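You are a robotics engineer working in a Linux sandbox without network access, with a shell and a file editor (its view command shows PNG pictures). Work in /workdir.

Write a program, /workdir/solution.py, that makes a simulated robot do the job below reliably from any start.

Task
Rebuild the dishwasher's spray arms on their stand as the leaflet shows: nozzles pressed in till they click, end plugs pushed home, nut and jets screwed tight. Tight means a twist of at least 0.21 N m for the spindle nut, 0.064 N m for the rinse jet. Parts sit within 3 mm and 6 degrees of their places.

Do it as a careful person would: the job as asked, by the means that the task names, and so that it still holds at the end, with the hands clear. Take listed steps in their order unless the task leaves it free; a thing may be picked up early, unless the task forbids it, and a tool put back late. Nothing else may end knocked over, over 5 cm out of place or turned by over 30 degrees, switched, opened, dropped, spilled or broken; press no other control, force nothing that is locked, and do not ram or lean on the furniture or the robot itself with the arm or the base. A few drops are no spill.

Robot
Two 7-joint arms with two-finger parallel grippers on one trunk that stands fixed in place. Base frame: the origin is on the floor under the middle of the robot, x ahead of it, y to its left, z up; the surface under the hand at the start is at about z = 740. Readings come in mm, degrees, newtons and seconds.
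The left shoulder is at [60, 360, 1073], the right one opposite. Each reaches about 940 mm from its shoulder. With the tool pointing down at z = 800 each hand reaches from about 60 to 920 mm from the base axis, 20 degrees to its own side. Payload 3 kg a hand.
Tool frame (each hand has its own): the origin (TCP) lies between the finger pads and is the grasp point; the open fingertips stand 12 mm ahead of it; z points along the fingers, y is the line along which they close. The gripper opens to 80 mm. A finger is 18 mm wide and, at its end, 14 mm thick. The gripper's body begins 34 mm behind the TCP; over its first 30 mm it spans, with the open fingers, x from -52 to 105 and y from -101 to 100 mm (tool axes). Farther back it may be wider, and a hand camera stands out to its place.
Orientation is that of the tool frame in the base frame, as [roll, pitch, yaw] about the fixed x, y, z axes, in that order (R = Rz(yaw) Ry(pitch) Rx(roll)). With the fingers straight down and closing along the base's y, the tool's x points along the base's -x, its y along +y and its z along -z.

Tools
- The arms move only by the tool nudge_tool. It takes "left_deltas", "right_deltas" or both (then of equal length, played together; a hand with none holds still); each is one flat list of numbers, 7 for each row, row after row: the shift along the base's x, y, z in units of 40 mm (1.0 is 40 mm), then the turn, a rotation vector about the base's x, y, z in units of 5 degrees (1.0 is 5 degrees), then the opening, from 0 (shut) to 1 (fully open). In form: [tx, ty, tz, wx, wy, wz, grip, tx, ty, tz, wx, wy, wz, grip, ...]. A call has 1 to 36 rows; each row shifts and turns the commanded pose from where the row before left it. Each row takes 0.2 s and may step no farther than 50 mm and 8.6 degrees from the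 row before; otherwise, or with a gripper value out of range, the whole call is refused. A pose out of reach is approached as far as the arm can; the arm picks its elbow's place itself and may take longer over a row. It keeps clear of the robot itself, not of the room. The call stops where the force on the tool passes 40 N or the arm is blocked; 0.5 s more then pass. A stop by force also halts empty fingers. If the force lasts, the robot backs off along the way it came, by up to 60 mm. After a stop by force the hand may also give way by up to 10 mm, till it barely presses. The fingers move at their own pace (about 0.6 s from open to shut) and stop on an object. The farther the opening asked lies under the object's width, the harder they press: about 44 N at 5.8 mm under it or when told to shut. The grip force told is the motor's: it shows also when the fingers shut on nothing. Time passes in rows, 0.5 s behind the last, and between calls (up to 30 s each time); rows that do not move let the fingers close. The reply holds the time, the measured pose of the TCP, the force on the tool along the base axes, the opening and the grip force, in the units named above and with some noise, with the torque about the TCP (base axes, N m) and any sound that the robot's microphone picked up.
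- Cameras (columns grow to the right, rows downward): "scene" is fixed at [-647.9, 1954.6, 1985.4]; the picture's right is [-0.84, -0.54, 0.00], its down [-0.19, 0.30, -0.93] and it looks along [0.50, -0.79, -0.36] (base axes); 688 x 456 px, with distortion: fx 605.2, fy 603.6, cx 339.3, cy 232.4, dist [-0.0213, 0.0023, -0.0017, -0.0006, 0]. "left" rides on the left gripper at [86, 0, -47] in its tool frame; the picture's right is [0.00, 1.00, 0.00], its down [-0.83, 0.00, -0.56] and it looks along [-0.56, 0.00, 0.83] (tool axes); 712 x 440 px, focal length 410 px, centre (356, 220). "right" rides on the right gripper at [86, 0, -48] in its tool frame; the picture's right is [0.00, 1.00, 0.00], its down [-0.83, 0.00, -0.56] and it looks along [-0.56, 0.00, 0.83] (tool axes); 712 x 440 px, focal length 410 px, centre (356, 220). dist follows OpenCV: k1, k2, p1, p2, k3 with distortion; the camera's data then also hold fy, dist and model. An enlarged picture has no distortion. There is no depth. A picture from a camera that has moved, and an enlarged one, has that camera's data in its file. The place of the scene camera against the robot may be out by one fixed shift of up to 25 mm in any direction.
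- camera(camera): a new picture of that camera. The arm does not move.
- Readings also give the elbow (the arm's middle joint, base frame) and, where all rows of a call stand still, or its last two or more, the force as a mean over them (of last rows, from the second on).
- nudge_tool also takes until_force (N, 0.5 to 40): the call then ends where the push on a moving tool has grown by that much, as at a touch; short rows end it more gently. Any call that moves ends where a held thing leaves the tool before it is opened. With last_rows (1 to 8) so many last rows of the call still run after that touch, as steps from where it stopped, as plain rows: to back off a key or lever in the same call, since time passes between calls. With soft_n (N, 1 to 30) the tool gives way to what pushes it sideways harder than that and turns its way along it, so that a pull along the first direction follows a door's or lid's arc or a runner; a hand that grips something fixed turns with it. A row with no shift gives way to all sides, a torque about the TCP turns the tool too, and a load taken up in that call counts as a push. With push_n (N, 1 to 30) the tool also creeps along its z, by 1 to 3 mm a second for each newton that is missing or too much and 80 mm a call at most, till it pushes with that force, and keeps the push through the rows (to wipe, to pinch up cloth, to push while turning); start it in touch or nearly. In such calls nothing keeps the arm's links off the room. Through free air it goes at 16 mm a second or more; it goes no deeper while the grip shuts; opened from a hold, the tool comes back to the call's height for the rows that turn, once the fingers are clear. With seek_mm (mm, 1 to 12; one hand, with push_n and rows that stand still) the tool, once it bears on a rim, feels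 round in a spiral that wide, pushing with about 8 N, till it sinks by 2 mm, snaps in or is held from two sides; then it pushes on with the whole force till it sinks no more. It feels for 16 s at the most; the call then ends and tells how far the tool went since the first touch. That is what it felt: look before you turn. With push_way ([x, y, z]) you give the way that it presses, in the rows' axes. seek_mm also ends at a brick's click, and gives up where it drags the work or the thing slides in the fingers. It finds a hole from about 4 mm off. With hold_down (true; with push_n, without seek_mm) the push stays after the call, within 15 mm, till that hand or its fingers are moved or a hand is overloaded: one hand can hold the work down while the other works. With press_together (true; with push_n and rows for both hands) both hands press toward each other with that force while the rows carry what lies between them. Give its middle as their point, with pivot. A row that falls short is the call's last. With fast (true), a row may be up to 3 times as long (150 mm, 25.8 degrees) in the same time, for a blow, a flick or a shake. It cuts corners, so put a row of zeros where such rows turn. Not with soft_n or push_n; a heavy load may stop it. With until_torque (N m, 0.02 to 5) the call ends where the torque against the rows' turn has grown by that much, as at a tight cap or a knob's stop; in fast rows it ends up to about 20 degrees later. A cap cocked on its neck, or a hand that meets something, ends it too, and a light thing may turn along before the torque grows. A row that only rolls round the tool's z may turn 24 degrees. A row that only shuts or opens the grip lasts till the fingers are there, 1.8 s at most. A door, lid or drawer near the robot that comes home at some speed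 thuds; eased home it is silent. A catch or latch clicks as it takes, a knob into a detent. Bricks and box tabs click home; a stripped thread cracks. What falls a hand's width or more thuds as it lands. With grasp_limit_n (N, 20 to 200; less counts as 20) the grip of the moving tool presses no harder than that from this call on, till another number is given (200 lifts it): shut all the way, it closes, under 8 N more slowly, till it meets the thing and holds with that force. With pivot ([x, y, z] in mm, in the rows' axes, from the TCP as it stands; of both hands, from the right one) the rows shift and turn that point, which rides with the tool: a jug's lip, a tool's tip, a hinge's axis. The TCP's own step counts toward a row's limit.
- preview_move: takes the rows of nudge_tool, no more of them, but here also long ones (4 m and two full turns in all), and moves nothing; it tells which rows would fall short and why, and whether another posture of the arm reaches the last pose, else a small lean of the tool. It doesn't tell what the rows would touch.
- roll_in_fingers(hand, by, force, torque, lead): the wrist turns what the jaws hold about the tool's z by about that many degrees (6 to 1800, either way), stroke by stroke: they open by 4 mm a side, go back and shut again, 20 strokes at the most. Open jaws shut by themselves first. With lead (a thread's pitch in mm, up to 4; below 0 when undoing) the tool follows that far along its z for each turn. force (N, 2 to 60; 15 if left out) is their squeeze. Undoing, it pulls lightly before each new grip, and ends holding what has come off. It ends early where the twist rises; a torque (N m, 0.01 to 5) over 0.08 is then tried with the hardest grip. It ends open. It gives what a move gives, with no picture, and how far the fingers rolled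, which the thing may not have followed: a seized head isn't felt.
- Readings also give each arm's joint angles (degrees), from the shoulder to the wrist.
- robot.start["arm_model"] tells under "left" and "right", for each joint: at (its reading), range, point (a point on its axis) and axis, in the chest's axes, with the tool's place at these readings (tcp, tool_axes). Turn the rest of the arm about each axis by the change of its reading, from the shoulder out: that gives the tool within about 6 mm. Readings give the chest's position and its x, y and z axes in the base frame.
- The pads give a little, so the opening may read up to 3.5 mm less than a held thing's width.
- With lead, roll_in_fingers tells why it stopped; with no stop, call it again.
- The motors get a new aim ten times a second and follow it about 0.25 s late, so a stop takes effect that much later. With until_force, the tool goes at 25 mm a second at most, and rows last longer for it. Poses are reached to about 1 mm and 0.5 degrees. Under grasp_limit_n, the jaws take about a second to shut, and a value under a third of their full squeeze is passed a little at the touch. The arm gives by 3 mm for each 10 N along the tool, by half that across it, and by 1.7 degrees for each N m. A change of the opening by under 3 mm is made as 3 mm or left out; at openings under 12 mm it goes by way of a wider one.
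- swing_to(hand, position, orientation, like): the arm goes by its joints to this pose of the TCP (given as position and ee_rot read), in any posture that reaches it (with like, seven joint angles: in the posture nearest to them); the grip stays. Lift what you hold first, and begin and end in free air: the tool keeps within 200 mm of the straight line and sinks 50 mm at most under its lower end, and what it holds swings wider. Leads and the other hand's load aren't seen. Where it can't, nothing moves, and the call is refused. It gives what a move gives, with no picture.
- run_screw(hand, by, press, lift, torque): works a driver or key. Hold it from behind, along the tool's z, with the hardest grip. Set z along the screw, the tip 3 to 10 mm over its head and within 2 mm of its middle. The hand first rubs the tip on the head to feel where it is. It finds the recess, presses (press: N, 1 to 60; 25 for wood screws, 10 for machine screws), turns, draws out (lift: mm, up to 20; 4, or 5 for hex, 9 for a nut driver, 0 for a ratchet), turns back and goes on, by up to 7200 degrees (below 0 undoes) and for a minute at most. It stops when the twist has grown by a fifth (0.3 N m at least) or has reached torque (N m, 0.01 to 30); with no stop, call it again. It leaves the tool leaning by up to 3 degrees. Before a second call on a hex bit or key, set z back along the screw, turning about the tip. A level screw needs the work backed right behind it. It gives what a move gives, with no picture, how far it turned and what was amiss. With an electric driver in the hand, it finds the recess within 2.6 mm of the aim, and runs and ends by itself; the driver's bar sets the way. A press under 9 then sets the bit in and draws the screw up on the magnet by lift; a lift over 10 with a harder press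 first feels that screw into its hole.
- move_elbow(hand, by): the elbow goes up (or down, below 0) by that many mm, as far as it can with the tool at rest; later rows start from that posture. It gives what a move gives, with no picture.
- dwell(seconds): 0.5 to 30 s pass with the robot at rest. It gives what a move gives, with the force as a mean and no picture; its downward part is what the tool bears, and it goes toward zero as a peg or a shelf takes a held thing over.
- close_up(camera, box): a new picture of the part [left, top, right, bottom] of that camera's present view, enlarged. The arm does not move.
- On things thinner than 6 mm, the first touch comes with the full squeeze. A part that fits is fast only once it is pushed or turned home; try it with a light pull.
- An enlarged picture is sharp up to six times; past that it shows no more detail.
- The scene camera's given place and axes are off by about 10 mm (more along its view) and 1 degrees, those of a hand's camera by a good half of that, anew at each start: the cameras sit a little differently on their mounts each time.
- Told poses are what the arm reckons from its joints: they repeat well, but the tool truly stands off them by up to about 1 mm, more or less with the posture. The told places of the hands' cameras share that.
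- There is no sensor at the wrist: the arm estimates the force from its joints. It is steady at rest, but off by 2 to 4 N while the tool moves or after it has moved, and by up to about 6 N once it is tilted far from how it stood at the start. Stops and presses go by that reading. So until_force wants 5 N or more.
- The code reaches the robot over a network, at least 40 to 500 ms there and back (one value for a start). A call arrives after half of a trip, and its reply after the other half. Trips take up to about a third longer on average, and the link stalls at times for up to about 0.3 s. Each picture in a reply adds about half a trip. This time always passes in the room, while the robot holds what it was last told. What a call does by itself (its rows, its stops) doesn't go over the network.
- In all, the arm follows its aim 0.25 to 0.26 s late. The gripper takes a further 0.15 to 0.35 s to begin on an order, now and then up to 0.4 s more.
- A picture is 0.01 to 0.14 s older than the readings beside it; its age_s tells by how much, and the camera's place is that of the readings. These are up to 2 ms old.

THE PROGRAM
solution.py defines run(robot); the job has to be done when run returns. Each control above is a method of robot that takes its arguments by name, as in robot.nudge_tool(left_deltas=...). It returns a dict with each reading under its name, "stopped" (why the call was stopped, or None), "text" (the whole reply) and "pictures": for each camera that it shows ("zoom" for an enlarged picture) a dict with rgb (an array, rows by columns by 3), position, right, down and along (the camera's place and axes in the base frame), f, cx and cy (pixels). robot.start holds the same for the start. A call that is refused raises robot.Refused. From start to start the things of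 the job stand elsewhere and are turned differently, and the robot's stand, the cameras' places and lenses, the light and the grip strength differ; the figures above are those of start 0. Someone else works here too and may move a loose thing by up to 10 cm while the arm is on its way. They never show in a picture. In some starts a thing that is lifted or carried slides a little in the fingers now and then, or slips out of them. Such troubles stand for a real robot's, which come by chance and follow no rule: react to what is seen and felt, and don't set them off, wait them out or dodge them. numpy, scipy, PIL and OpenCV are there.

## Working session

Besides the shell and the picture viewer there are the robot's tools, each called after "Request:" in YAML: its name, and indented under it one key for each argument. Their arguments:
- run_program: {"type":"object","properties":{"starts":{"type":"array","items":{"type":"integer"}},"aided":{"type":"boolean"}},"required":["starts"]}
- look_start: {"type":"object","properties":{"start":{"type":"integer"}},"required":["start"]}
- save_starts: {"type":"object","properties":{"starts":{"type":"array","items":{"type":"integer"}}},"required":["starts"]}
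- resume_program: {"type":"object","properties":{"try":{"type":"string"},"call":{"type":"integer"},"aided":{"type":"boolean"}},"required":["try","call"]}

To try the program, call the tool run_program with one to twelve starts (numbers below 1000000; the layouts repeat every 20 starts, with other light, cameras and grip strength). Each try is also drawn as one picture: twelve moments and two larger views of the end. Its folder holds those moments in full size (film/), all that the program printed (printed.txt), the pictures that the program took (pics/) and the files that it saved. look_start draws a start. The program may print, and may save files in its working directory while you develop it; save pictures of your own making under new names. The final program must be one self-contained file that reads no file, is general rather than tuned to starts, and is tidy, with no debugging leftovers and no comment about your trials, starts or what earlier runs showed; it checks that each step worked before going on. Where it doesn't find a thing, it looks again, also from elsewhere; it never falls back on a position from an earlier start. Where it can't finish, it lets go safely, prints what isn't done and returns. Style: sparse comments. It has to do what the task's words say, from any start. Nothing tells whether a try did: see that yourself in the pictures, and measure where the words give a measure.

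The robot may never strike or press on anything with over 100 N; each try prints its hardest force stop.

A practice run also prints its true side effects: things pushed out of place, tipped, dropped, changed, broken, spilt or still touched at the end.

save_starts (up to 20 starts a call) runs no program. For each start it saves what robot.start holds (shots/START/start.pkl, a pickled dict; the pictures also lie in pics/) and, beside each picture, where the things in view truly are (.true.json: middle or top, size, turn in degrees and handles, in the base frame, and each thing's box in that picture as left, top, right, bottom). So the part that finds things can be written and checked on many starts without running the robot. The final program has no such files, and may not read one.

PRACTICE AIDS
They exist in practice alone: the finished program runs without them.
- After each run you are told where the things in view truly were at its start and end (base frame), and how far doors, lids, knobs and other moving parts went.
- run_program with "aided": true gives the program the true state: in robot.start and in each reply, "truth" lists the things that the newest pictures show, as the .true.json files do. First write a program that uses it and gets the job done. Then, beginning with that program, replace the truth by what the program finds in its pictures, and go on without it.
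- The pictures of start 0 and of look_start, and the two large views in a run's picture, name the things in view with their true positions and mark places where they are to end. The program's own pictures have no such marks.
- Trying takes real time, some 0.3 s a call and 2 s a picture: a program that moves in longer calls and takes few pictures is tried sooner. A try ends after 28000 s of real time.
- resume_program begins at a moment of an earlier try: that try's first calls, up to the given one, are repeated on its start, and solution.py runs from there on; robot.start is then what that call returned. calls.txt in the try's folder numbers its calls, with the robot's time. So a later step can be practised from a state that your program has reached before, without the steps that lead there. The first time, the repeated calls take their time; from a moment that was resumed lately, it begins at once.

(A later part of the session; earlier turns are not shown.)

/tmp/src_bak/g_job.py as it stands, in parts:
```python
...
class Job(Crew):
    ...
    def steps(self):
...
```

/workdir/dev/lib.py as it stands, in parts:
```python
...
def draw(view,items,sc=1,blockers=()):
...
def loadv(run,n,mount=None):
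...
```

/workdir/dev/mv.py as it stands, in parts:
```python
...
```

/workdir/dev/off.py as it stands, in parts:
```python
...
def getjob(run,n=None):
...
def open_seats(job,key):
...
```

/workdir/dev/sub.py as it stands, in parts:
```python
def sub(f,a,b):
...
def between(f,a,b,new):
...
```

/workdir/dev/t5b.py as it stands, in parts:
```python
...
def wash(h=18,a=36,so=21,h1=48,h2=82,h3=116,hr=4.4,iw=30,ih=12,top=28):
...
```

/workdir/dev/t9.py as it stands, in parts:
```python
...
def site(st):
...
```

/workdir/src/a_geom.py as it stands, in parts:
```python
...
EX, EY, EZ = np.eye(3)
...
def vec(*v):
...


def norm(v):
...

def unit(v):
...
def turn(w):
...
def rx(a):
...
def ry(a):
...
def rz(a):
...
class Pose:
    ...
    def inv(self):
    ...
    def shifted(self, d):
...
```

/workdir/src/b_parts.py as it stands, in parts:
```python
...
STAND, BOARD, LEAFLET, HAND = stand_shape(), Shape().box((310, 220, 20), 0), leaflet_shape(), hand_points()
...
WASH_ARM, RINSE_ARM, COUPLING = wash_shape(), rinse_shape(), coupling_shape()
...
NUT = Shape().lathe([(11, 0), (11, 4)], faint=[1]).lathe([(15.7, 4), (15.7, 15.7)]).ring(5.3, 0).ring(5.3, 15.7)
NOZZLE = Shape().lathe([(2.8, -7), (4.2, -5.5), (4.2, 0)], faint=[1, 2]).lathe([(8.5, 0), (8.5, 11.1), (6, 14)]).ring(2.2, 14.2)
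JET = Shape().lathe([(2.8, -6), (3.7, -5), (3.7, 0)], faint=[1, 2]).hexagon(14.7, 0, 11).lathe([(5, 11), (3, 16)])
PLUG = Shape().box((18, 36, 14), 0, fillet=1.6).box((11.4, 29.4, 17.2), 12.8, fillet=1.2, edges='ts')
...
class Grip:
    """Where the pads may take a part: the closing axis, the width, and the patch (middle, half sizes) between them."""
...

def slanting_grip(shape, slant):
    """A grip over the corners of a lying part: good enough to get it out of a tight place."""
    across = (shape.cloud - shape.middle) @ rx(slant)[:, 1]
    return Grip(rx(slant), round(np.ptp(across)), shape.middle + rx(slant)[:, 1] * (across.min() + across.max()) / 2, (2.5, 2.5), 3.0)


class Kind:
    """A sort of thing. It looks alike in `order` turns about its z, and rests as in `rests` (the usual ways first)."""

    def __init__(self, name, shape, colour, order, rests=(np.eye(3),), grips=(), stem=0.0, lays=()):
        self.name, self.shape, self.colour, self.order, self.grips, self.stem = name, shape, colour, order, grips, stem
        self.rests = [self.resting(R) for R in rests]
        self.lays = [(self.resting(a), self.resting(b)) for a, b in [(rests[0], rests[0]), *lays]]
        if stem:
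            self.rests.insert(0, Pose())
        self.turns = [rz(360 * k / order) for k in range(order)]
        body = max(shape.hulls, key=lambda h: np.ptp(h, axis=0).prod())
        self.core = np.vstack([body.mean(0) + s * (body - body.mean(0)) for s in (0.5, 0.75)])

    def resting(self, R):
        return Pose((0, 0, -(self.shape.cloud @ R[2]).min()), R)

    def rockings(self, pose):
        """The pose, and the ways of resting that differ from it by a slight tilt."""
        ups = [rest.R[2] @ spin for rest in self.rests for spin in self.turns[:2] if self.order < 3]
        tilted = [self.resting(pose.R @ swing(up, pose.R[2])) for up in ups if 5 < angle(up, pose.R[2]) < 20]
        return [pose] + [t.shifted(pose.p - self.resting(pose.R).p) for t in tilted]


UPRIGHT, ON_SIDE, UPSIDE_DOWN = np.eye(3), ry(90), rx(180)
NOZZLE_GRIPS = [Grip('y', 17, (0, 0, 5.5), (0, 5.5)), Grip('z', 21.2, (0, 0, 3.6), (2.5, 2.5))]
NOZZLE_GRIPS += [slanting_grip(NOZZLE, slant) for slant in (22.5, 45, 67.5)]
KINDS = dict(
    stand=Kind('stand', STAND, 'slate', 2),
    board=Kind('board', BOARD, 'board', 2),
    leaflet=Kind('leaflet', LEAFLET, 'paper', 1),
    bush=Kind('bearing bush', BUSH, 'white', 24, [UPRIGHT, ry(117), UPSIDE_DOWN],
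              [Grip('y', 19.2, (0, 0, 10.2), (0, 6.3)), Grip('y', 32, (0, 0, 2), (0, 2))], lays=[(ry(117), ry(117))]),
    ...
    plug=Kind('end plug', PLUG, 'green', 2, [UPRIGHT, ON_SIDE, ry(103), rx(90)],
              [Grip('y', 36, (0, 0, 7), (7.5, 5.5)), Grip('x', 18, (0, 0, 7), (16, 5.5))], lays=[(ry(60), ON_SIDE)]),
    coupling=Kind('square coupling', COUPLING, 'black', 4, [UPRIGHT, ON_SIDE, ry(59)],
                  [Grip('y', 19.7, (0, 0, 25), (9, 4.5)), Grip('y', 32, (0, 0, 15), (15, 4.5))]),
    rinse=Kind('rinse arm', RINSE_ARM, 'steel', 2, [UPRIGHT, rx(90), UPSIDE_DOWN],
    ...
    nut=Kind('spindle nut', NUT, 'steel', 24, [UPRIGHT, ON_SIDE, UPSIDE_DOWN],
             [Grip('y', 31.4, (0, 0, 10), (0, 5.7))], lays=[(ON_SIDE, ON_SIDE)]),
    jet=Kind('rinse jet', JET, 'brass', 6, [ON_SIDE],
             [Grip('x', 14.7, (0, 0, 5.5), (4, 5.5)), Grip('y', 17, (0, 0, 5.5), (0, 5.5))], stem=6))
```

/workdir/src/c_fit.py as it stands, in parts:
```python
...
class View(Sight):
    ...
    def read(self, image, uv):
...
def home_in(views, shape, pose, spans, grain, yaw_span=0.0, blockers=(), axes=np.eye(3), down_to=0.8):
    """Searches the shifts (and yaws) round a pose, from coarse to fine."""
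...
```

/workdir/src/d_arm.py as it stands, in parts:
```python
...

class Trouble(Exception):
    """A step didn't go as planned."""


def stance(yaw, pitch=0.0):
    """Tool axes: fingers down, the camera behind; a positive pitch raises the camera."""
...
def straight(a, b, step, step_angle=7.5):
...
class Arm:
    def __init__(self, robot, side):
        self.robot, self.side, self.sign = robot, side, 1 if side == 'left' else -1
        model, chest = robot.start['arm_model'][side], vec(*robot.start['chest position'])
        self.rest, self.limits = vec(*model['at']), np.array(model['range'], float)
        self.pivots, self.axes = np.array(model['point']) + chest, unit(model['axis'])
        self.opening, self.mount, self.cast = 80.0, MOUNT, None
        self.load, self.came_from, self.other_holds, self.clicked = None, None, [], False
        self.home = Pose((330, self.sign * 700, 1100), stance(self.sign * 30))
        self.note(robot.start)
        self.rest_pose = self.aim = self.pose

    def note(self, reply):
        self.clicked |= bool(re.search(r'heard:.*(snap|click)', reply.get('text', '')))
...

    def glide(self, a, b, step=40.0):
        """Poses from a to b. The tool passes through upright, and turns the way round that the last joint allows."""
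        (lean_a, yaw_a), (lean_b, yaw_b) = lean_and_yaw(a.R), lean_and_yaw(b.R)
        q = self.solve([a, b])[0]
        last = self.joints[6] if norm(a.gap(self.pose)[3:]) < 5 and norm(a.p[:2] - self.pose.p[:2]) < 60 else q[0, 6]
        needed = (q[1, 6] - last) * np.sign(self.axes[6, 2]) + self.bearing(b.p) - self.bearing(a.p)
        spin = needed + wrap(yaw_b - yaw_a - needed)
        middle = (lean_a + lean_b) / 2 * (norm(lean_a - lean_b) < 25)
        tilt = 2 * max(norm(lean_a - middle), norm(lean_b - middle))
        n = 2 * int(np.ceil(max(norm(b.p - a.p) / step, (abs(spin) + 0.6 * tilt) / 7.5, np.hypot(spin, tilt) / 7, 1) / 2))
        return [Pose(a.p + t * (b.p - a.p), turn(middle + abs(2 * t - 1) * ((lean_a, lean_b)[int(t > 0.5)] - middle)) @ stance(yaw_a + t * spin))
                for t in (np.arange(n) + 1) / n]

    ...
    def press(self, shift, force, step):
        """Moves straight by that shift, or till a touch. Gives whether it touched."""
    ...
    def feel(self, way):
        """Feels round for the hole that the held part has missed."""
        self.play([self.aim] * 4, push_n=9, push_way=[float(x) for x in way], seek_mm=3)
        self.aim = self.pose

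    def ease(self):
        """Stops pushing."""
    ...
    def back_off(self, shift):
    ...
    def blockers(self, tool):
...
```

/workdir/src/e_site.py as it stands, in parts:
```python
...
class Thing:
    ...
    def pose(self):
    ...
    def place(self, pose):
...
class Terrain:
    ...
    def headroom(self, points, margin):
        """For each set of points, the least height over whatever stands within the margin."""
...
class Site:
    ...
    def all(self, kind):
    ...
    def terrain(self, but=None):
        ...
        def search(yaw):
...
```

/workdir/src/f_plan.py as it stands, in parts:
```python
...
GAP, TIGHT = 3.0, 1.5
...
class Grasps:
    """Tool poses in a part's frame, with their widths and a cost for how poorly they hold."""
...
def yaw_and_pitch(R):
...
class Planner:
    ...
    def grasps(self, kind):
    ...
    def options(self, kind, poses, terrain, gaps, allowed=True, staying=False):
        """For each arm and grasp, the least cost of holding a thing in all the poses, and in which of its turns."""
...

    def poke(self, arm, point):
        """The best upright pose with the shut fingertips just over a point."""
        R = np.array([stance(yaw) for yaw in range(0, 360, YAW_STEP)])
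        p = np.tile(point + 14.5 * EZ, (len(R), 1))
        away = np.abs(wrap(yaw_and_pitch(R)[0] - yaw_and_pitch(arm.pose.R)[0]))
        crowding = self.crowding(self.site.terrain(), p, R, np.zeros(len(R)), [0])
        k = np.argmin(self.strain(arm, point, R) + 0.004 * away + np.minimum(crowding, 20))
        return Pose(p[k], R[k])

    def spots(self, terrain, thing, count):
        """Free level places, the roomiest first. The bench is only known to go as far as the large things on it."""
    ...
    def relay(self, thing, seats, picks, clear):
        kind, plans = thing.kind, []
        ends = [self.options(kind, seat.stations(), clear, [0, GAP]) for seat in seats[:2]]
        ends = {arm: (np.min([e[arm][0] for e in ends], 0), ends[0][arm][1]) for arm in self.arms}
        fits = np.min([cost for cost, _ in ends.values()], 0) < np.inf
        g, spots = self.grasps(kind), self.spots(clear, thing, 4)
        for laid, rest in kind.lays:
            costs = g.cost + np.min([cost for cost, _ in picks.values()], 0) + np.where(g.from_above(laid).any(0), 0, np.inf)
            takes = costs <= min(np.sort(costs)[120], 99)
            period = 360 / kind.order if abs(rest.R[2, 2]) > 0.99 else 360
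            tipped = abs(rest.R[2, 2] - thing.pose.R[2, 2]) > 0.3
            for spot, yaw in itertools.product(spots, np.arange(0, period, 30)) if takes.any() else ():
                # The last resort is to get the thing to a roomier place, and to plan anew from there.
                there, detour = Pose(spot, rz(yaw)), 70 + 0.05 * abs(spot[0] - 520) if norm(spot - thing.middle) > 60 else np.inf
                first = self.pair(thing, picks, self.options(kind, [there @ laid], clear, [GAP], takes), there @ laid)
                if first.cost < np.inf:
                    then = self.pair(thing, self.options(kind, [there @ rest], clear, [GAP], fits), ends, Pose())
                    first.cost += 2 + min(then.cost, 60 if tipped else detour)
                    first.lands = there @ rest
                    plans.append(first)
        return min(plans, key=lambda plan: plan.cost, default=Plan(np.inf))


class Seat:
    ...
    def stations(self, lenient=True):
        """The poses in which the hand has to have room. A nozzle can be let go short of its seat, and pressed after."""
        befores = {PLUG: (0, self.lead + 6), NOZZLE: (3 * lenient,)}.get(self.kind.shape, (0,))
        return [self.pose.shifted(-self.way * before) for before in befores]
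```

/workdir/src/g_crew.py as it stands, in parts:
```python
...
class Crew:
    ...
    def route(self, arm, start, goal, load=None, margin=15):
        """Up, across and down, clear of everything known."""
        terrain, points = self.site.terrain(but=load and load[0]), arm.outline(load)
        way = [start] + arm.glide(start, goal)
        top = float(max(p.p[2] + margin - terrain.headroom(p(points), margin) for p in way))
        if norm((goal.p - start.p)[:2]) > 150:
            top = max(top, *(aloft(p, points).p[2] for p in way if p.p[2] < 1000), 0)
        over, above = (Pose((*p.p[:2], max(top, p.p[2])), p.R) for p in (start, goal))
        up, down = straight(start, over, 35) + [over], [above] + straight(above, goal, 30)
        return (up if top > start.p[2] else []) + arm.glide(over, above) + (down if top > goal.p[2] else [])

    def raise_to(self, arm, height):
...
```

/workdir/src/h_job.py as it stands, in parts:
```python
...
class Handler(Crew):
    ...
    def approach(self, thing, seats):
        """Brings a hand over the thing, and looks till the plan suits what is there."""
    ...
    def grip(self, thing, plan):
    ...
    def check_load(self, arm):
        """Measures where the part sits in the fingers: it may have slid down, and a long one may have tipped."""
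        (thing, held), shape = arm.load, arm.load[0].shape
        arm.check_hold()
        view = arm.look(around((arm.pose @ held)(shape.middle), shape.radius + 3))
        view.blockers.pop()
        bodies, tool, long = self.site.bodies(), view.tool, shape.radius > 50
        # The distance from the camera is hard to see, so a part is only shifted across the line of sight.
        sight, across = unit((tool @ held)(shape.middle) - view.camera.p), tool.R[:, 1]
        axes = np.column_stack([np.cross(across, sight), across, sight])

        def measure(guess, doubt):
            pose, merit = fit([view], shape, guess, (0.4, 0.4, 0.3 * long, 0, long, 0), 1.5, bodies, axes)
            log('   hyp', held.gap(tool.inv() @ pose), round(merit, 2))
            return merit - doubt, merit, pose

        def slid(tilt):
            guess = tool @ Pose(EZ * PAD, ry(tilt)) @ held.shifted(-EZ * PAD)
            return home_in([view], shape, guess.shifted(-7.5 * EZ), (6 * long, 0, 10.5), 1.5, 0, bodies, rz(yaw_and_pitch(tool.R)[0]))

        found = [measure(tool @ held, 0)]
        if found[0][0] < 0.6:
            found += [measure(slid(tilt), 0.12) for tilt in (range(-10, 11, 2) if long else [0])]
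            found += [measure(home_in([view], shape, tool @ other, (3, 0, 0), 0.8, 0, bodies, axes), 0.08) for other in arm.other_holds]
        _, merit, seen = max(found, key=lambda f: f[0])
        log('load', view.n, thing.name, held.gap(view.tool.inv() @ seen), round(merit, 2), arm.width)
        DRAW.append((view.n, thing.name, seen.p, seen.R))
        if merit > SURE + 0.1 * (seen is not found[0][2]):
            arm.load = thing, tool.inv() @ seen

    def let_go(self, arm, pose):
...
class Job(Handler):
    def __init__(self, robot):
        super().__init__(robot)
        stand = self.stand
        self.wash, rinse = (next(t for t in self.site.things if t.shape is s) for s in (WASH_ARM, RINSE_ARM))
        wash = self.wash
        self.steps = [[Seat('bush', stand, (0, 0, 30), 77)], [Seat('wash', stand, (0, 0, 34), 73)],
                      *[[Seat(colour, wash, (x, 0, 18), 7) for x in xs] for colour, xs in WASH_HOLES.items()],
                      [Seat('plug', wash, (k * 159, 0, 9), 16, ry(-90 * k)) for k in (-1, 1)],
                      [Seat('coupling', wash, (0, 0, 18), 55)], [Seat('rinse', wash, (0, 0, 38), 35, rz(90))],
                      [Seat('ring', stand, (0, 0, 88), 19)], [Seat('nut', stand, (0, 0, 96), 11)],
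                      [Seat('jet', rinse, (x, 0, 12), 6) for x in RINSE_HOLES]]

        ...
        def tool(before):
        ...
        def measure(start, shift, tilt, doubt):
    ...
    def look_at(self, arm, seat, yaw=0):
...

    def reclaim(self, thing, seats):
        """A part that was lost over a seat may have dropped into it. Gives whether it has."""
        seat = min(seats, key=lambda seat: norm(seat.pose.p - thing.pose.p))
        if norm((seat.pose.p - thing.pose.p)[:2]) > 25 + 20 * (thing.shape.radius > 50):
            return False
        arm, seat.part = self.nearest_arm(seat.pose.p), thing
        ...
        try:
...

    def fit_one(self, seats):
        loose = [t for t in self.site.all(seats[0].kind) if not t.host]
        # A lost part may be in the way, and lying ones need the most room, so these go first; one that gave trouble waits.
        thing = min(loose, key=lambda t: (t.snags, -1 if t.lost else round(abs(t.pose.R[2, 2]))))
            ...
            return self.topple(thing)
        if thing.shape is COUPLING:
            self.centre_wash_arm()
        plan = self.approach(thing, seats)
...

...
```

```bash
cd /workdir; cat dev/sub.py; cat > /tmp/e.py <<'EOF'
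exec(open('/workdir/dev/sub.py').read())
# 2: reach clamp
sub('d',"""        self.rest_pose = self.aim = self.pose
""","""        self.rest_pose = self.aim = self.pose
        self.wrist = self.pose.inv()(self.pivots[5]) * EZ
""")
sub('d',"""    def glide(self""","""    def drawn_in(self, pose):
        \"\"\"A high pose, brought nearer to the shoulder if the arm would be stretched.\"\"\"
        out = pose(self.wrist) - self.pivots[0]
        excess = norm(out[:2]) - np.sqrt(SPAN ** 2 - out[2] ** 2)
        return pose.shifted(-unit(out * (1, 1, 0)) * max(0, min(excess, 0.5 * (pose.p[2] - 900))))

    def glide(self""")
sub('d',"""class Trouble(Exception):""","""SPAN = 790.0


class Trouble(Exception):""")
sub('g',"""        return (up if top > start.p[2] else []) + arm.glide(over, above) + (down if top > goal.p[2] else [])
""","""        way = (up if top > start.p[2] else []) + arm.glide(over, above) + (down if top > goal.p[2] else [])
        way = [arm.drawn_in(pose) for pose in way]
        return [pose for a, b in zip([start] + way, way) for pose in straight(a, b, 49, 8.5)]
""")
# 4: feel
sub('d',"""push_way=[float(x) for x in way], seek_mm=3)
        self.aim = self.pose
""","""push_way=[float(x) for x in way], seek_mm=3)
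        self.aim = self.pose
        self.back_off(-1.5 * way)
""")
# 6: stations
sub('f',"{PLUG: (0, self.lead + 6),","{PLUG: (0, self.lead + 3),")
# 3: other holds
sub('h',"""            found += [measure(home_in([view], shape, tool @ other, (3, 0, 0), 0.8, 0, bodies, axes), 0.08) for other in arm.other_holds]
""","""            bench = tool.R @ ry(yaw_and_pitch(arm.came_from.R)[1]).T
            found += [measure(home_in([view], shape, tool @ other, (5, 0, 0), 0.8, 0, bodies, bench), 0.08) for other in arm.other_holds]
""")
EOF
python3 /tmp/e.py; cat dev/loadtest.py; sed -n '/^def home_in/,/^def /p;/^def slide/,/^def /p' src/c_fit.py
```

```text
def sub(f,a,b):
    f='/workdir/src/'+[x for x in __import__('os').listdir('/workdir/src') if x.startswith(f+'_')][0]
    s=open(f).read(); assert s.count(a)==1,(f,a,s.count(a)); open(f,'w').write(s.replace(a,b))
def between(f,a,b,new):
    f='/workdir/src/'+[x for x in __import__('os').listdir('/workdir/src') if x.startswith(f+'_')][0]
    s=open(f).read(); assert s.count(a)==1,(f,a,s.count(a)); i=s.index(a); j=s.index(b,i+1) if b else len(s); open(f,'w').write(s[:i]+new+s[j:])
exec(open('/workdir/dev/off.py').read())
K={k.name:k for k in KINDS.values()}
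import collections
res=collections.defaultdict(list); last=[]
def log(*a): last.append(a)
ims=[]
for run in sys.argv[1:]:
    try: D=pickle.load(open(f'/workdir/runs/{run}/draw.pkl','rb')); job=getjob(run,60)
    except Exception: continue
    for t in job.site.things: t.lost=True
    for l in open(f'/workdir/runs/{run}/log.txt',errors='ignore'):
        m=re.match(r'\[\d+ \d+s\] load (\d+) ([a-z ]+) \[(.*?)\] (\S+)',l)
        if not m: continue
        n,name,gap,old=int(m[1]),m[2],np.array(m[3].split(),float),float(m[4])
        d=[d for d in D if d[0]==n and d[1]==name]
        if not d or old>float(os.environ.get('BELOW',0.6)) or K[name].shape.radius>50: continue
        v=loadv(run,n); tool=v.tool
        seen=tool.inv()@Pose(d[0][2],d[0][3]); prior=Pose(seen.p-gap[:3],turn(gap[3:]).T@seen.R)
        sh=K[name].shape
        ts=[t for t in v.truth or [] if name.split()[-1] in t['name']]
        if not ts: continue
        t=min(ts,key=lambda t:norm(vec(*t['centre'])-tool(prior(sh.middle))))
        c=tool.inv()(vec(*t['centre']))
        arm=job.arms[0]; arm.pose=tool; arm.width=v.width; arm.load=(job.site.all(K[name])[0],prior); v.blockers.append(None); arm.look=lambda p=None:v
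        job.check_load(arm); new=arm.load[1]
        e0,e1=c-prior(sh.middle),c-new(sh.middle)
        tl=lambda P:round(angle((tool@P).R[:,0 if sh is PLUG else 2],EZ))
        print(run,n,name,'old',old,'new',last[-1][4],np.round(e0,1),np.round(e1,1),'tilt',np.round(prior.gap(new)[4],1),'truth',t['tilt'],'prior',tl(prior),'new',tl(new),flush=True)
        if last[-1][4]<SURE or abs(prior.gap(new)[4])>2:
            im=draw(v,[(sh,tool@new)])[::-1,::-1].copy(); cv2.putText(im,f'{run} {n} {last[-1][4]}',(10,420),0,1,(255,255,0),2); ims.append(im)
if ims: mont(ims[:20],4,sc=.55,flip=False)
def slide(views, shape, pose, offsets, yaws=(0,), grain=1.0, blockers=()):
    """Scores the shape's edges at every shift and yaw; gives an array, yaws by shifts."""
    score, count = np.zeros((len(yaws), len(offsets))), np.zeros((len(yaws), 1))
    for view in views:
        scale = view.scale_of(shape, pose)
        field = view.slopes(max(0.7, 0.6 * grain * scale))
        for k, yaw in enumerate(yaws):
            turned = Pose(pose.p, rz(yaw) @ pose.R)
            points, tangents = view.outline(shape, turned, blockers, max(5.0, 1.5 * grain * scale))
            points, tangents = (a[::1 + len(a) // 160] for a in (points, tangents))
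            if len(points):
                _, n = view.normals(turned(points), tangents @ turned.R.T)
                doubled = np.c_[n[:, 0] ** 2 - n[:, 1] ** 2, 2 * n[:, 0] * n[:, 1]]
                uv = view.project(turned(points) + offsets[:, None])
                score[k] += np.sum(np.sum(view.read(field, uv) * doubled, 2) * view.inside(uv), 1)
                count[k] += len(points)
    return score / np.maximum(count, 8)


def grid(spans, step, axes=np.eye(3)):
def home_in(views, shape, pose, spans, grain, yaw_span=0.0, blockers=(), axes=np.eye(3), down_to=0.8):
    """Searches the shifts (and yaws) round a pose, from coarse to fine."""
    spans = np.asarray(spans, float)
    while True:
        step = np.degrees(grain / shape.radius)
        yaws = np.arange(-round(yaw_span / step), round(yaw_span / step) + 1) * step
        offsets = grid(spans, grain, axes)
        score = slide(views, shape, pose, offsets, yaws, grain, blockers)
        k, j = np.unravel_index(score.argmax(), score.shape)
        pose = Pose(pose.p + offsets[j], rz(yaws[k]) @ pose.R)
        if grain <= down_to:
            return pose
        spans, yaw_span, grain = np.minimum(spans, 1.5 * grain), min(yaw_span, step), grain / 2


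def tint(views, kind, pose, blockers=()):
```

```bash
cd /workdir; grep -a "load [0-9]* end plug\|grip end plug\|plan end plug" runs/032_start49/log.txt | cut -c1-200; cat > /tmp/t.py <<'EOF'
exec(open('/workdir/dev/off.py').read())
np.set_printoptions(suppress=True,precision=2)
def log(*a): print('  ',*a)
for run,n in (('032_start51',407),('032_start49',413),('032_start49',464)):
    D=pickle.load(open(f'/workdir/runs/{run}/draw.pkl','rb')); job=getjob(run,60)
    for t in job.site.things: t.lost=True
    l=[l for l in open(f'/workdir/runs/{run}/log.txt',errors='ignore') if f' load {n} ' in l][0]
    gap=np.array(re.search(r'plug \[(.*?)\]',l)[1].split(),float)
    d=[d for d in D if d[0]==n and d[1]=='end plug']
    v=loadv(run,n); tool=v.tool
    seen=tool.inv()@Pose(d[0][2],d[0][3]); prior=Pose(seen.p-gap[:3],turn(gap[3:]).T@seen.R)
    arm=job.arms[0]; arm.pose=tool; arm.width=v.width; thing=job.site.all(KINDS['plug'])[0]; arm.load=(thing,prior); v.blockers.append(None); arm.look=lambda p=None:v
    arm.came_from=Pose((0,0,0),stance(0)); start=arm.came_from@prior; start.p[2]=9
    arm.other_holds=[prior@start.inv()@p for p in thing.kind.rockings(start)[1:]]
    print(run,n,[prior.gap(o) for o in arm.other_holds])
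    job.check_load(arm)
    t=min([t for t in v.truth if 'plug' in t['name']],key=lambda t:norm(vec(*t['centre'])-tool.p)); print('truth',tool.inv()(vec(*t['centre'])),t['tilt'],'new',arm.load[1](PLUG.middle),'old',seen(PLUG.middle))
EOF
python3 /tmp/t.py
```

```text
[373 663s] plan end plug left 5.0 RELAY [721.75 209.92 760.  ] [90. 30.] [710.   320.   767.79] [-90. -30.] [-5.52  0.   16.57] 36 7.0
[388 706s] grip end plug 35.3 36 [-0.17  0.19  0.28  0.1   0.09 -0.04]
[395 722s] plan end plug left 0.7 final [710.   320.   768.99] [-90.   0.] [678.13  72.16 782.88] [62. -0.] [-11.05  -0.     4.5 ] 36 7.0
[408 738s] grip end plug 35.3 36 [ 0.25  0.66  0.24 -0.3   0.1  -0.04]
[413 748s] load 413 end plug [  0.46  -0.11  -2.71   0.   -13.     0.  ] 0.51 35.3
[433 793s] plan end plug left 5.5 RELAY [654.25 210.32 759.95] [89. 23.] [595.   285.   767.79] [-90. -37.] [-3.73  0.   16.01] 36 7.0
[443 815s] grip end plug 35.3 36 [-0.37  0.13 -0.02  0.1  -0.    0.11]
[450 831s] plan end plug left 0.8 final [595.   285.   768.99] [-90.   0.] [ 526.05 -212.52  781.85] [-118.    0.] [-5.85 -0.    2.  ] 36 7.0
[459 844s] grip end plug 35.3 36 [ 0.15  0.22  0.35 -0.2  -0.2  -0.2 ]
[464 852s] load 464 end plug [  0.49  -0.05  -2.63   0.   -13.     0.  ] 0.56 35.3
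[684 1467s] plan end plug right 1.1 final [ 528.5  -211.34  782.66] [62.  7.] [ 528.5  -211.34  782.66] [63.  7.] [-3.87  0.    2.47] 36 7.0
[696 1485s] grip end plug 35.8 36 [ 0.53 -0.01 -0.61 -0.07  0.27 -0.3 ]
[707 1498s] plan end plug left 0.8 final [675.26  71.09 783.28] [62. -0.] [675.26  71.09 783.28] [63. -0.] [-3.25 -0.    2.  ] 36 7.0
[723 1528s] grip end plug 35.6 36 [ 0.6   0.07  0.43  0.09 -0.27  0.03]
032_start51 407 [array([ 0. ,  0. , -3.3,  0. , 13. ,  0. ])]
      hyp [-0.14  0.   -0.25  0.   -0.   -0.  ] 0.56
      hyp [ 0.09  0.   -0.59  0.   -0.   -0.  ] 0.62
      hyp [ 1.71 -0.   -3.1  -0.   13.    0.  ] 0.86
   load 407 end plug [ 1.71 -0.   -3.1  -0.   13.    0.  ] 0.86 35.3
truth [-12.28   0.04   4.96] 180 new [-11.02  -0.     5.89] old [-12.16  -0.     6.73]
032_start49 413 [array([  0. ,  -0. ,  -3.3,   0. , -13. ,   0. ])]
      hyp [ 0.23  0.32  0.29 -0.    0.    0.  ] 0.37
      hyp [-0.23  0.03  1.96 -0.    0.    0.  ] 0.39
      hyp [  0.74   0.22  -3.38   0.   -13.    -0.  ] 0.49
   load 413 end plug [  0.74   0.22  -3.38   0.   -13.    -0.  ] 0.49 35.3
truth [ 8.8  -0.74 11.19] 167 new [ 9.9  -0.   11.32] old [ 9.98 -0.11 11.99]
032_start49 464 [array([  0. ,  -0. ,  -3.3,  -0. , -13. ,   0. ])]
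      hyp [ 0.39  0.11  0.54  0.   -0.   -0.  ] 0.37
      hyp [-0.06  0.02  2.94  0.   -0.   -0.  ] 0.39
      hyp [ -0.01  -0.04  -3.31  -0.   -13.     0.  ] 0.6
   load 464 end plug [ -0.01  -0.04  -3.31  -0.   -13.     0.  ] 0.6 35.3
truth [13.31  0.62  5.87] 167 new [12.41 -0.04  6.26] old [12.91 -0.05  6.94]
```

```bash
cd /workdir; cat > /tmp/e.py <<'EOF'
exec(open('/workdir/dev/sub.py').read())
between('b','def slanting_grip','class Kind','''def rough_grips(shape, slants, tilt=90):
    """Grips over the corners or ends of a lying part: good enough to get it out of a tight place."""
    grips = []
    for slant in slants:
        axes = ry(90 - tilt) @ rx(slant)
        across = (shape.cloud - shape.middle) @ axes[:, 1]
        grips.append(Grip(axes, round(np.ptp(across)), shape.middle + axes[:, 1] * (across.min() + across.max()) / 2, (2.5, 2.5), 3.0))
    return grips


''')
sub('b',"""NOZZLE_GRIPS = [Grip('y', 17, (0, 0, 5.5), (0, 5.5)), Grip('z', 21.2, (0, 0, 3.6), (2.5, 2.5))]
NOZZLE_GRIPS += [slanting_grip(NOZZLE, slant) for slant in (22.5, 45, 67.5)]
""","""NOZZLE_GRIPS = [Grip('y', 17, (0, 0, 5.5), (0, 5.5)), Grip('z', 21.2, (0, 0, 3.6), (2.5, 2.5)), *rough_grips(NOZZLE, (22.5, 45, 67.5))]
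""")
sub('b',"""[Grip('y', 36, (0, 0, 7), (7.5, 5.5)), Grip('x', 18, (0, 0, 7), (16, 5.5))], lays=[(ry(60), ON_SIDE)]),""",
"""[Grip('y', 36, (0, 0, 7), (7.5, 5.5)), Grip('x', 18, (0, 0, 7), (16, 5.5)), *rough_grips(PLUG, (-45, 45, 90), 96.5)],
              lays=[(ry(60), ON_SIDE)]),""")
sub('b',"""Grip('y', 32, (0, 0, 15), (15, 4.5))]),""","""Grip('y', 32, (0, 0, 15), (15, 4.5)),
                   *rough_grips(COUPLING, (90,)), *rough_grips(COUPLING, (90,), 59)]),""")
sub('b',"""[Grip('y', 31.4, (0, 0, 10), (0, 5.7))], lays""","""[Grip('y', 31.4, (0, 0, 10), (0, 5.7)), *rough_grips(NUT, (90,))], lays""")
sub('b',"""Grip('y', 17, (0, 0, 5.5), (0, 5.5))], stem=6))""","""Grip('y', 17, (0, 0, 5.5), (0, 5.5)), *rough_grips(JET, (45, 90))], stem=6))""")
sub('f',"""        g, spots = self.grasps(kind), self.spots(clear, thing, 4)
        for laid, rest in kind.lays:
""","""        g, spots, as_it_is = self.grasps(kind), self.spots(clear, thing, 4), kind.resting(thing.pose.R)
        for laid, rest in kind.lays + [(as_it_is, as_it_is)]:
            if not fits.any() or laid is as_it_is and any(plan.cost < 60 for plan in plans):
                break
""")
sub('f',"""    def poke(self, arm, point):""","""    def room(self, seat):
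        \"\"\"How many grasps leave the hand room at a seat.\"\"\"
        ends = self.options(seat.kind, seat.stations(), self.site.terrain(), [0, GAP])
        return sum(int(np.sum(cost + self.grasps(seat.kind).cost < 10)) for cost, _ in ends.values())

    def poke(self, arm, point):""")
sub('h',"""    def reclaim(self""","""    def shift_stand(self, seat):
        \"\"\"Slides the stand a little by its wash arm, to where a hand has room at a seat.\"\"\"
        stand, here = self.stand, self.stand.pose
        stand.held = True
        others, stand.held = self.site.terrain(), False

        def room(shift):
            stand.place(here.shifted(shift))
            count = self.planner.room(seat) if others.headroom(stand.pose(STAND.cloud), 4) > -1 else 0
            stand.place(here)
            return count

        shift = max((rz(way) @ EX * 30 for way in range(0, 360, 30)), key=room)
        if room(shift):
            plan = self.approach(self.wash, self.steps[1])
            self.grip(self.wash, plan)
            arm, start = plan.arm, plan.arm.pose
            arm.press(shift, 30, 3)
            arm.ease()
            stand.place(stand.pose.shifted((arm.pose.p - start.p) * (1, 1, 0)))
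            self.let_go(arm, arm.pose @ arm.load[1])
            self.look_at(arm, self.steps[1][0])
        self.shifted = True

    def reclaim(self""")
sub('h',"""        loose = [t for t in self.site.all(seats[0].kind) if not t.host]
""","""        if self.wash.host and not self.shifted and not any(map(self.planner.room, seats)):
            return self.shift_stand(seats[0])
        loose = [t for t in self.site.all(seats[0].kind) if not t.host]
""")
sub('h',"""        wash = self.wash
        self.steps""","""        wash, self.shifted = self.wash, False
        self.steps""")
EOF
python3 /tmp/e.py; cat > /tmp/t.py <<'EOF'
exec(open('/workdir/dev/off.py').read())
np.set_printoptions(suppress=True,precision=1)
for k,kind in KINDS.items():
    if kind.grips: print(k,len(Grasps(kind).p),[g.width for g in kind.grips])
job=getjob('032_start48',575); seats=open_seats(job,'plug'); thing=[t for t in job.site.all(KINDS['plug']) if not t.host][0]
t0=time.time(); print(job.planner.room(seats[0]),time.time()-t0)
p=job.planner.plan(thing,seats); print(p.cost,p.arm.side,p.seat,p.width,p.goal.p,yaw_and_pitch((p.start@p.grasp).R),p.grasp.p,time.time()-t0)
job=getjob('032_start51',470); seats=open_seats(job,'plug'); thing=[t for t in job.site.all(KINDS['plug']) if not t.host][0]
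t0=time.time(); print(job.planner.room(seats[0]),time.time()-t0)
here=job.stand.pose
for w in range(0,360,30):
    job.stand.place(here.shifted(rz(w)@EX*30)); print(w,job.planner.room(seats[0]),end='; ')
print(time.time()-t0)
EOF
python3 /tmp/t.py; cat dev/hooks.py | sed -n '/^def dump/,$p'
```

```text
bush 6440 [19.2, 32]
wash 12960 [36, 36, 18]
blue 18952 [17, 21.2, 20, 21, 23]
red 18952 [17, 21.2, 20, 21, 23]
plug 20376 [36, 18, 45, 45, 31]
coupling 16464 [19.7, 32, 30, 36]
rinse 8640 [31.8, 16]
ring 2940 [28]
nut 7216 [31.4, 16]
jet 15448 [14.7, 17, 20, 22]
64 1.931614875793457
7.452084375281688 left None 45 [660.  335.  769.6] (np.float64(63.910617463509425), np.float64(2.9032346590311646)) [ 8.4  1.6 12.5] 9.570184469223022
0 1.8113462924957275
0 0; 30 0; 60 0; 90 0; 120 60; 150 144; 180 176; 210 164; 240 48; 270 0; 300 0; 330 0; 7.4788758754730225
def dump(job, name):
    ix = {id(t): k for k, t in enumerate(job.site.things)}
    P = lambda p: p and (p.p, p.R)
    pickle.dump(dict(n=STATE['n'], start={k: v for k, v in job.robot.start.items() if k not in ('pictures', 'truth')}, things=[(t.name, P(t.local), ix.get(id(t.host)), t.lost) for t in job.site.things],
                     seats=[[(ix.get(id(s.part)), s.done) for s in g] for g in job.steps], arms=[(P(a.mount), a.cast, P(a.aim), a.opening) for a in job.arms]), open(f's{STATE["n"]:04d}_{name}.pkl', 'wb'))
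    pickle.dump(DRAW, open('draw.pkl', 'wb'))
def restore(job, d):
    for t, (_, p, h, lost) in zip(job.site.things, d['things']): t.host, t.local, t.lost = None if h is None else job.site.things[h], p and Pose(*p), lost
    STATE['n'] = d['n']
    for k, g in enumerate(job.steps):
        for j, s in enumerate(g):
            if 'seats' in d: p, s.done = d['seats'][k][j]; s.part = None if p is None else job.site.things[p]
            elif s.host.pose:
                s.part = next((t for t in job.site.all(s.kind) if t.host and norm(t.pose.p - s.pose.p) < 5), None); s.done = bool(s.part)
    for a, (m, c, aim, o) in zip(job.arms, d['arms']): a.mount, a.cast, a.aim, a.opening = Pose(*m), c, Pose(*aim), o
def truth(*names):
    log('TRUTH', [(t['name'], t['centre'], t['yaw'], t['tilt']) for t in STATE['truth'] or [] if any(n in t['name'] for n in names)])
RESUME = None
def begin(robot):
    spy = Spy(robot)
    if RESUME: spy.start = RESUME['start']
    job = Job(spy)
    if RESUME:
        restore(job, RESUME)
        for a in job.arms: a.note(robot.start)
    return job
```

```bash
cd /workdir; cat > /tmp/e.py <<'EOF'
exec(open('/workdir/dev/sub.py').read())
sub('h',"""        if self.wash.host and not self.shifted and not any(map(self.planner.room, seats)):
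            return self.shift_stand(seats[0])
""","")
sub('h',"""        if thing.shape is COUPLING:
            self.centre""","""        if self.wash.host and not self.shifted and not any(self.planner.room(thing, seat) for seat in seats):
            self.shift_stand(thing, seats[0])
        if thing.shape is COUPLING:
            self.centre""")
sub('h',"def shift_stand(self, seat):","def shift_stand(self, thing, seat):")
sub('h',"to where a hand has room at a seat.","to where a hand has room to bring a part to its seat.")
sub('h',"self.planner.room(seat) if","self.planner.room(thing, seat) if")
between('f',"    def room(self, seat):","    def poke",'''    def room(self, thing, seat):
        """How many grasps on a part leave the hand room at its seat."""
        ends = self.options(thing.kind, seat.stations(), self.site.terrain(but=thing), [0, GAP])
        return sum(int(np.sum(cost + self.grasps(thing.kind).cost < 10)) for cost, _ in ends.values())

''')
EOF
python3 /tmp/e.py; W=190 dev/lg 032_start19 340 | grep -v "hyp\|preview" | grep -v "  \. " | head -50; python3 dev/mv.py 3 0.8 032_19:349-385
```

```text
[343 682s] sight 343 wash arm [ 2.16  2.25 -0.13 -0.   -0.    0.12] 0.37
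[344 682s] inspect 344 red nozzle [ 0.5  -0.85 -1.32  0.38  0.19 -0.  ] -1.3 0.67
[344 682s] TRUTH [('spray arm stand', [487.0, -52.0, 793.0], 17.0, 0), ('steel wash arm', [486.0, -52.0, 788.0], 17.0, 0), ('blue wash nozzle', [565.0, -29.0, 796.0], 62.0, 0), ('blue wash n
[344 682s] plan red nozzle right 12.4 RELAY [433.17 321.45 748.5 ] [88. -1.] [430.   190.   768.55] [-128.   -1.] [-8.81  0.02  4.15] 23.0 7.0
[351 708s] sight 351 board [ 0.24 -0.68  0.    0.    0.    0.32] 0.85
[351 708s] sight 351 red nozzle [-10.68 -11.01  -0.     0.     0.   -85.84] 0.58
[352 708s] sight 352 red nozzle [0.82 0.57 0.01 0.   0.   6.92] 0.6
[352 708s] TROUBLE found no way to take the red nozzle
[354 716s] TROUBLE found no way to take the red nozzle
[362 735s] sight 360 board [-0.14  0.04  0.14  0.    0.   -0.25] 0.84
[362 735s] sight 360 end plug [ 0.4   0.22  0.    0.    0.   -1.49] 0.79
[362 735s] sight 360 end plug [-0.44 -1.82 -0.    0.    0.   -0.99] 0.79
[362 735s] found red nozzle [425.9 313.1 748.5] z[0.02 1.   0.  ] yaw 88.6 0.72
[362 735s] plan red nozzle left 7.7 final [425.93 313.12 748.5 ] [89. 45.] [376.3  -83.73 792.08] [167. -45.] [-6.05  0.   15.08] 17.0 7.0
[366 743s] sight 366 board [-0.08  0.08 -0.    0.    0.    0.01] 0.81
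[366 743s] sight 366 red nozzle [ 0.21 -0.14 -0.   -0.   -0.   -0.1 ] 0.5
[367 743s] sight 367 red nozzle [ 0.11  0.5  -0.    0.   -0.    1.05] 0.53
[374 755s] grip red nozzle 20.0 17.0 [-0.27  0.43  0.56  0.3  -0.   -0.07]
[374 755s] TROUBLE the fingers did not close on the red nozzle
[381 773s] sight 379 board [ 0.16  0.01  0.07  0.    0.   -0.02] 0.84
[381 773s] sight 379 end plug [-0.05  0.02 -0.    0.    0.   -0.01] 0.77
[381 773s] sight 379 end plug [-0.22  0.13 -0.01  0.    0.   -0.25] 0.78
[381 773s] found red nozzle [424.3 313.9 748.5] z[0. 1. 0.] yaw 89.9 0.7
[381 773s] plan red nozzle left 10.0 final [424.26 313.93 748.5 ] [90. 38.] [376.3  -83.73 792.08] [ 77. -53.] [ 7.24 -0.   14.21] 17.0 7.0
[385 781s] sight 385 board [ 0.09 -0.19 -0.    0.    0.    0.07] 0.88
[385 781s] sight 385 red nozzle [ 5.93  5.07  0.   -0.   -0.   89.89] 0.61
[386 781s] sight 386 red nozzle [-0.02  0.3   0.02  0.    0.   -0.36] 0.77
[386 781s] plan red nozzle right 9.0 RELAY [430.17 319.31 748.53] [89.  0.] [425.   250.   768.77] [-30.   0.] [-5.9   2.37  3.6 ] 21.2 7.0
[393 805s] sight 393 board [-0.22 -0.03  0.    0.    0.    0.15] 0.86
[393 805s] sight 393 red nozzle [-0.35  0.09  0.01  0.    0.   -1.  ] 0.65
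[394 805s] sight 394 red nozzle [-0.1  -0.31  0.03 -0.   -0.    0.54] 0.74
[402 818s] grip red nozzle 20.2 21.2 [-0.76  0.35  0.29 -0.   -0.3   0.26]
[406 829s] laid [-0.27 -0.29 -0.13  0.27  0.07 -0.2 ] [-0.8 -0.4 -0.1]
[409 833s] plan red nozzle left 6.6 final [425.   250.   768.77] [60. 45.] [376.3  -83.73 792.08] [167. -45.] [-6.05  0.   15.08] 17.0 7.0
[417 856s] sight 417 board [-0.01  0.46 -0.03  0.    0.   -0.05] 0.85
[417 856s] sight 417 red nozzle [-0.47  1.57 -0.01  0.    0.   -0.21] 0.62
[418 856s] sight 418 red nozzle [ 0.06 -0.26 -0.05 -0.   -0.    0.22] 0.71
[423 865s] grip red nozzle 15.3 17.0 [-0.13  0.23  0.24  0.02 -0.17  0.23]
[427 877s] sight 427 stand [0. 0. 0. 0. 0. 0.] None
[429 879s] load 429 red nozzle [ 0.21  0.1   0.27  0.   -0.    0.  ] 0.76 15.3
[430 879s] sight 430 stand [0. 0. 0. 0. 0. 0.] None
[430 879s] sight 430 wash arm [ 1.08 -2.16  0.01 -0.    0.   -0.81] 0.74
[431 879s] mouth 431 wash arm [-0.43  0.12 -0.29] 0.91
[436 888s] over [-0.21  0.35 -0.46 -0.23 -0.08  0.1 ] [-0.1 -1.8 -1. ]
[437 890s] advance 1 8 True 5.0 [0.5 1.  0.2] False
[438 893s] advance -9 24 False -1.4 [ 0.4  1.1 22.1] True
[442 898s] sight 442 wash arm [-0.18  0.53 -0.48  0.   -0.    0.49] 0.54
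[443 898s] inspect 443 red nozzle [-0.36  0.35 -0.03 -0.41 -0.51 -0.  ] -0.0 0.77
[443 898s] TRUTH [('spray arm stand', [487.0, -52.0, 793.0], 17.0, 0), ('steel wash arm', [487.0, -52.0, 788.0], 17.0, 0), ('blue wash nozzle', [565.0, -28.0, 796.0], 62.0, 0), ('blue wash n
[443 898s] plan end plug left 5.4 RELAY [555.52 161.3  759.95] [-91.  23.] [520.   245.   768.03] [-120.  -37.] [-3.73  0.   16.01] 36 7.0
```

View /tmp/m.png

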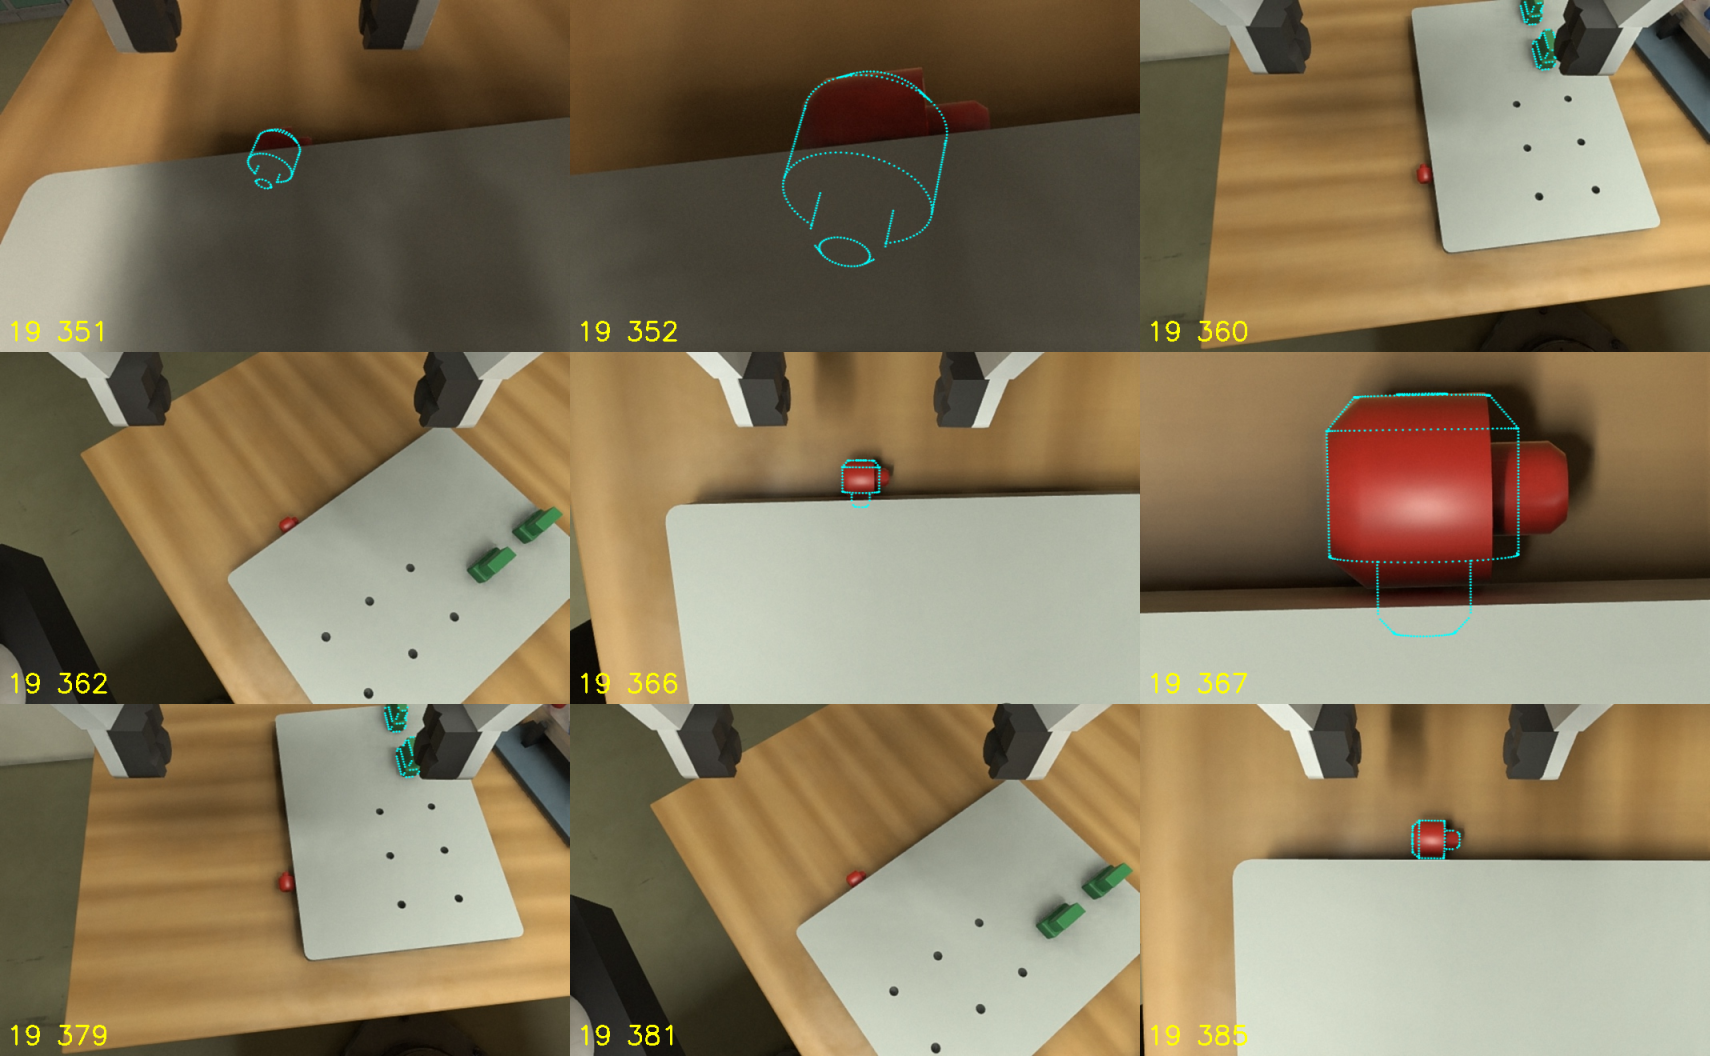

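```bash
cd /workdir; sed -n '/^class Shape/,/def line/p;/def _solid/,/def box/p;/def heights/,/^$/p;/def hides/,/^$/p' src/a_geom.py | head -80; grep -n "def " src/a_geom.py | tail -18
```

```text
class Shape:
    """A rigid body as convex solids (they hide things) and the edges that a picture shows."""

    def __init__(self):
        self.solids, self.lines, self.rings, self.cones = [], [], [], []
        self.hulls = []

    def _solid(self, normals, offsets, hull):
    def _solid(self, normals, offsets, hull):
        self.solids.append((np.array(normals, float), np.array(offsets, float)))
        self.solids.append((np.array(normals, float), np.array(offsets, float)))
        self.hulls.append(np.array(hull, float))
        self.hulls.append(np.array(hull, float))
        self.cloud = np.vstack(self.hulls)
        self.cloud = np.vstack(self.hulls)
        self.middle = (self.cloud.min(0) + self.cloud.max(0)) / 2
        self.middle = (self.cloud.min(0) + self.cloud.max(0)) / 2
        self.radius = np.linalg.norm(self.cloud - self.middle, axis=1).max()
        self.radius = np.linalg.norm(self.cloud - self.middle, axis=1).max()


    def line(self, a, b, n1=EZ, n2=EZ, fillet=0.0):
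    def line(self, a, b, n1=EZ, n2=EZ, fillet=0.0):
        self.lines.append((vec(*a), vec(*b), vec(*n1), vec(*n2), fillet))
        return self

    def loop(self, points):
        for a, b in zip(points, points[1:] + points[:1]):
            self.line(a, b)
        return self

    def ring(self, radius, z, at=(0, 0)):
        self.rings.append((vec(*at, z), radius))
        return self

    def box(self, size, z, at=(0, 0), fillet=0.0, edges='tsb'):
    def heights(self, pose, xy):
        """The top of the placed shape over each (x, y); minus infinity beside it."""
        top = np.full(len(xy), -np.inf)
        for normals, offsets in self.solids:
            n = normals @ pose.R.T
            rise = np.where(np.abs(n[:, 2]) < 1e-6, 1e-6, n[:, 2])
            z = (offsets + n @ pose.p - xy @ n[:, :2].T) / rise
            upper, lower = z[:, rise > 0].min(1), z[:, rise < 0].max(1)
            top = np.where(upper > lower, np.maximum(top, upper), top)
        return top

    def hides(self, eye, points, margin=0.08):
        hidden = np.zeros(len(points), bool)
        for normals, offsets in self.solids:
            out = normals @ eye - offsets + margin
            rate = (points - eye) @ normals.T
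            t = -out / np.where(np.abs(rate) < 1e-9, 1e-9, rate)
            enter = np.where(rate < 0, t, 0).max(1)
            leave = np.where(rate >= 0, t, 1).min(1)
            hidden |= np.maximum(enter, 0) < np.minimum(leave, 1)
        return hidden

92:    def spun(self, yaw, own_point):
95:    def toward(self, other, share):
98:    def gap(self, other):
102:    def yaw(self):
109:    def __init__(self):
113:    def _solid(self, normals, offsets, hull):
120:    def line(self, a, b, n1=EZ, n2=EZ, fillet=0.0):
124:    def loop(self, points):
129:    def ring(self, radius, z, at=(0, 0)):
133:    def box(self, size, z, at=(0, 0), fillet=0.0, edges='tsb'):
149:    def lathe(self, profile, faint=()):
165:    def hexagon(self, flats, z0, z1):
176:    def heights(self, pose, xy):
187:    def hides(self, eye, points, margin=0.08):
198:    def edges(self, eye, step, wanted=None):
202:        def straight(a, b):
234:    def __init__(self, body, riders):
238:    def edges(self, eye, step, wanted):
```

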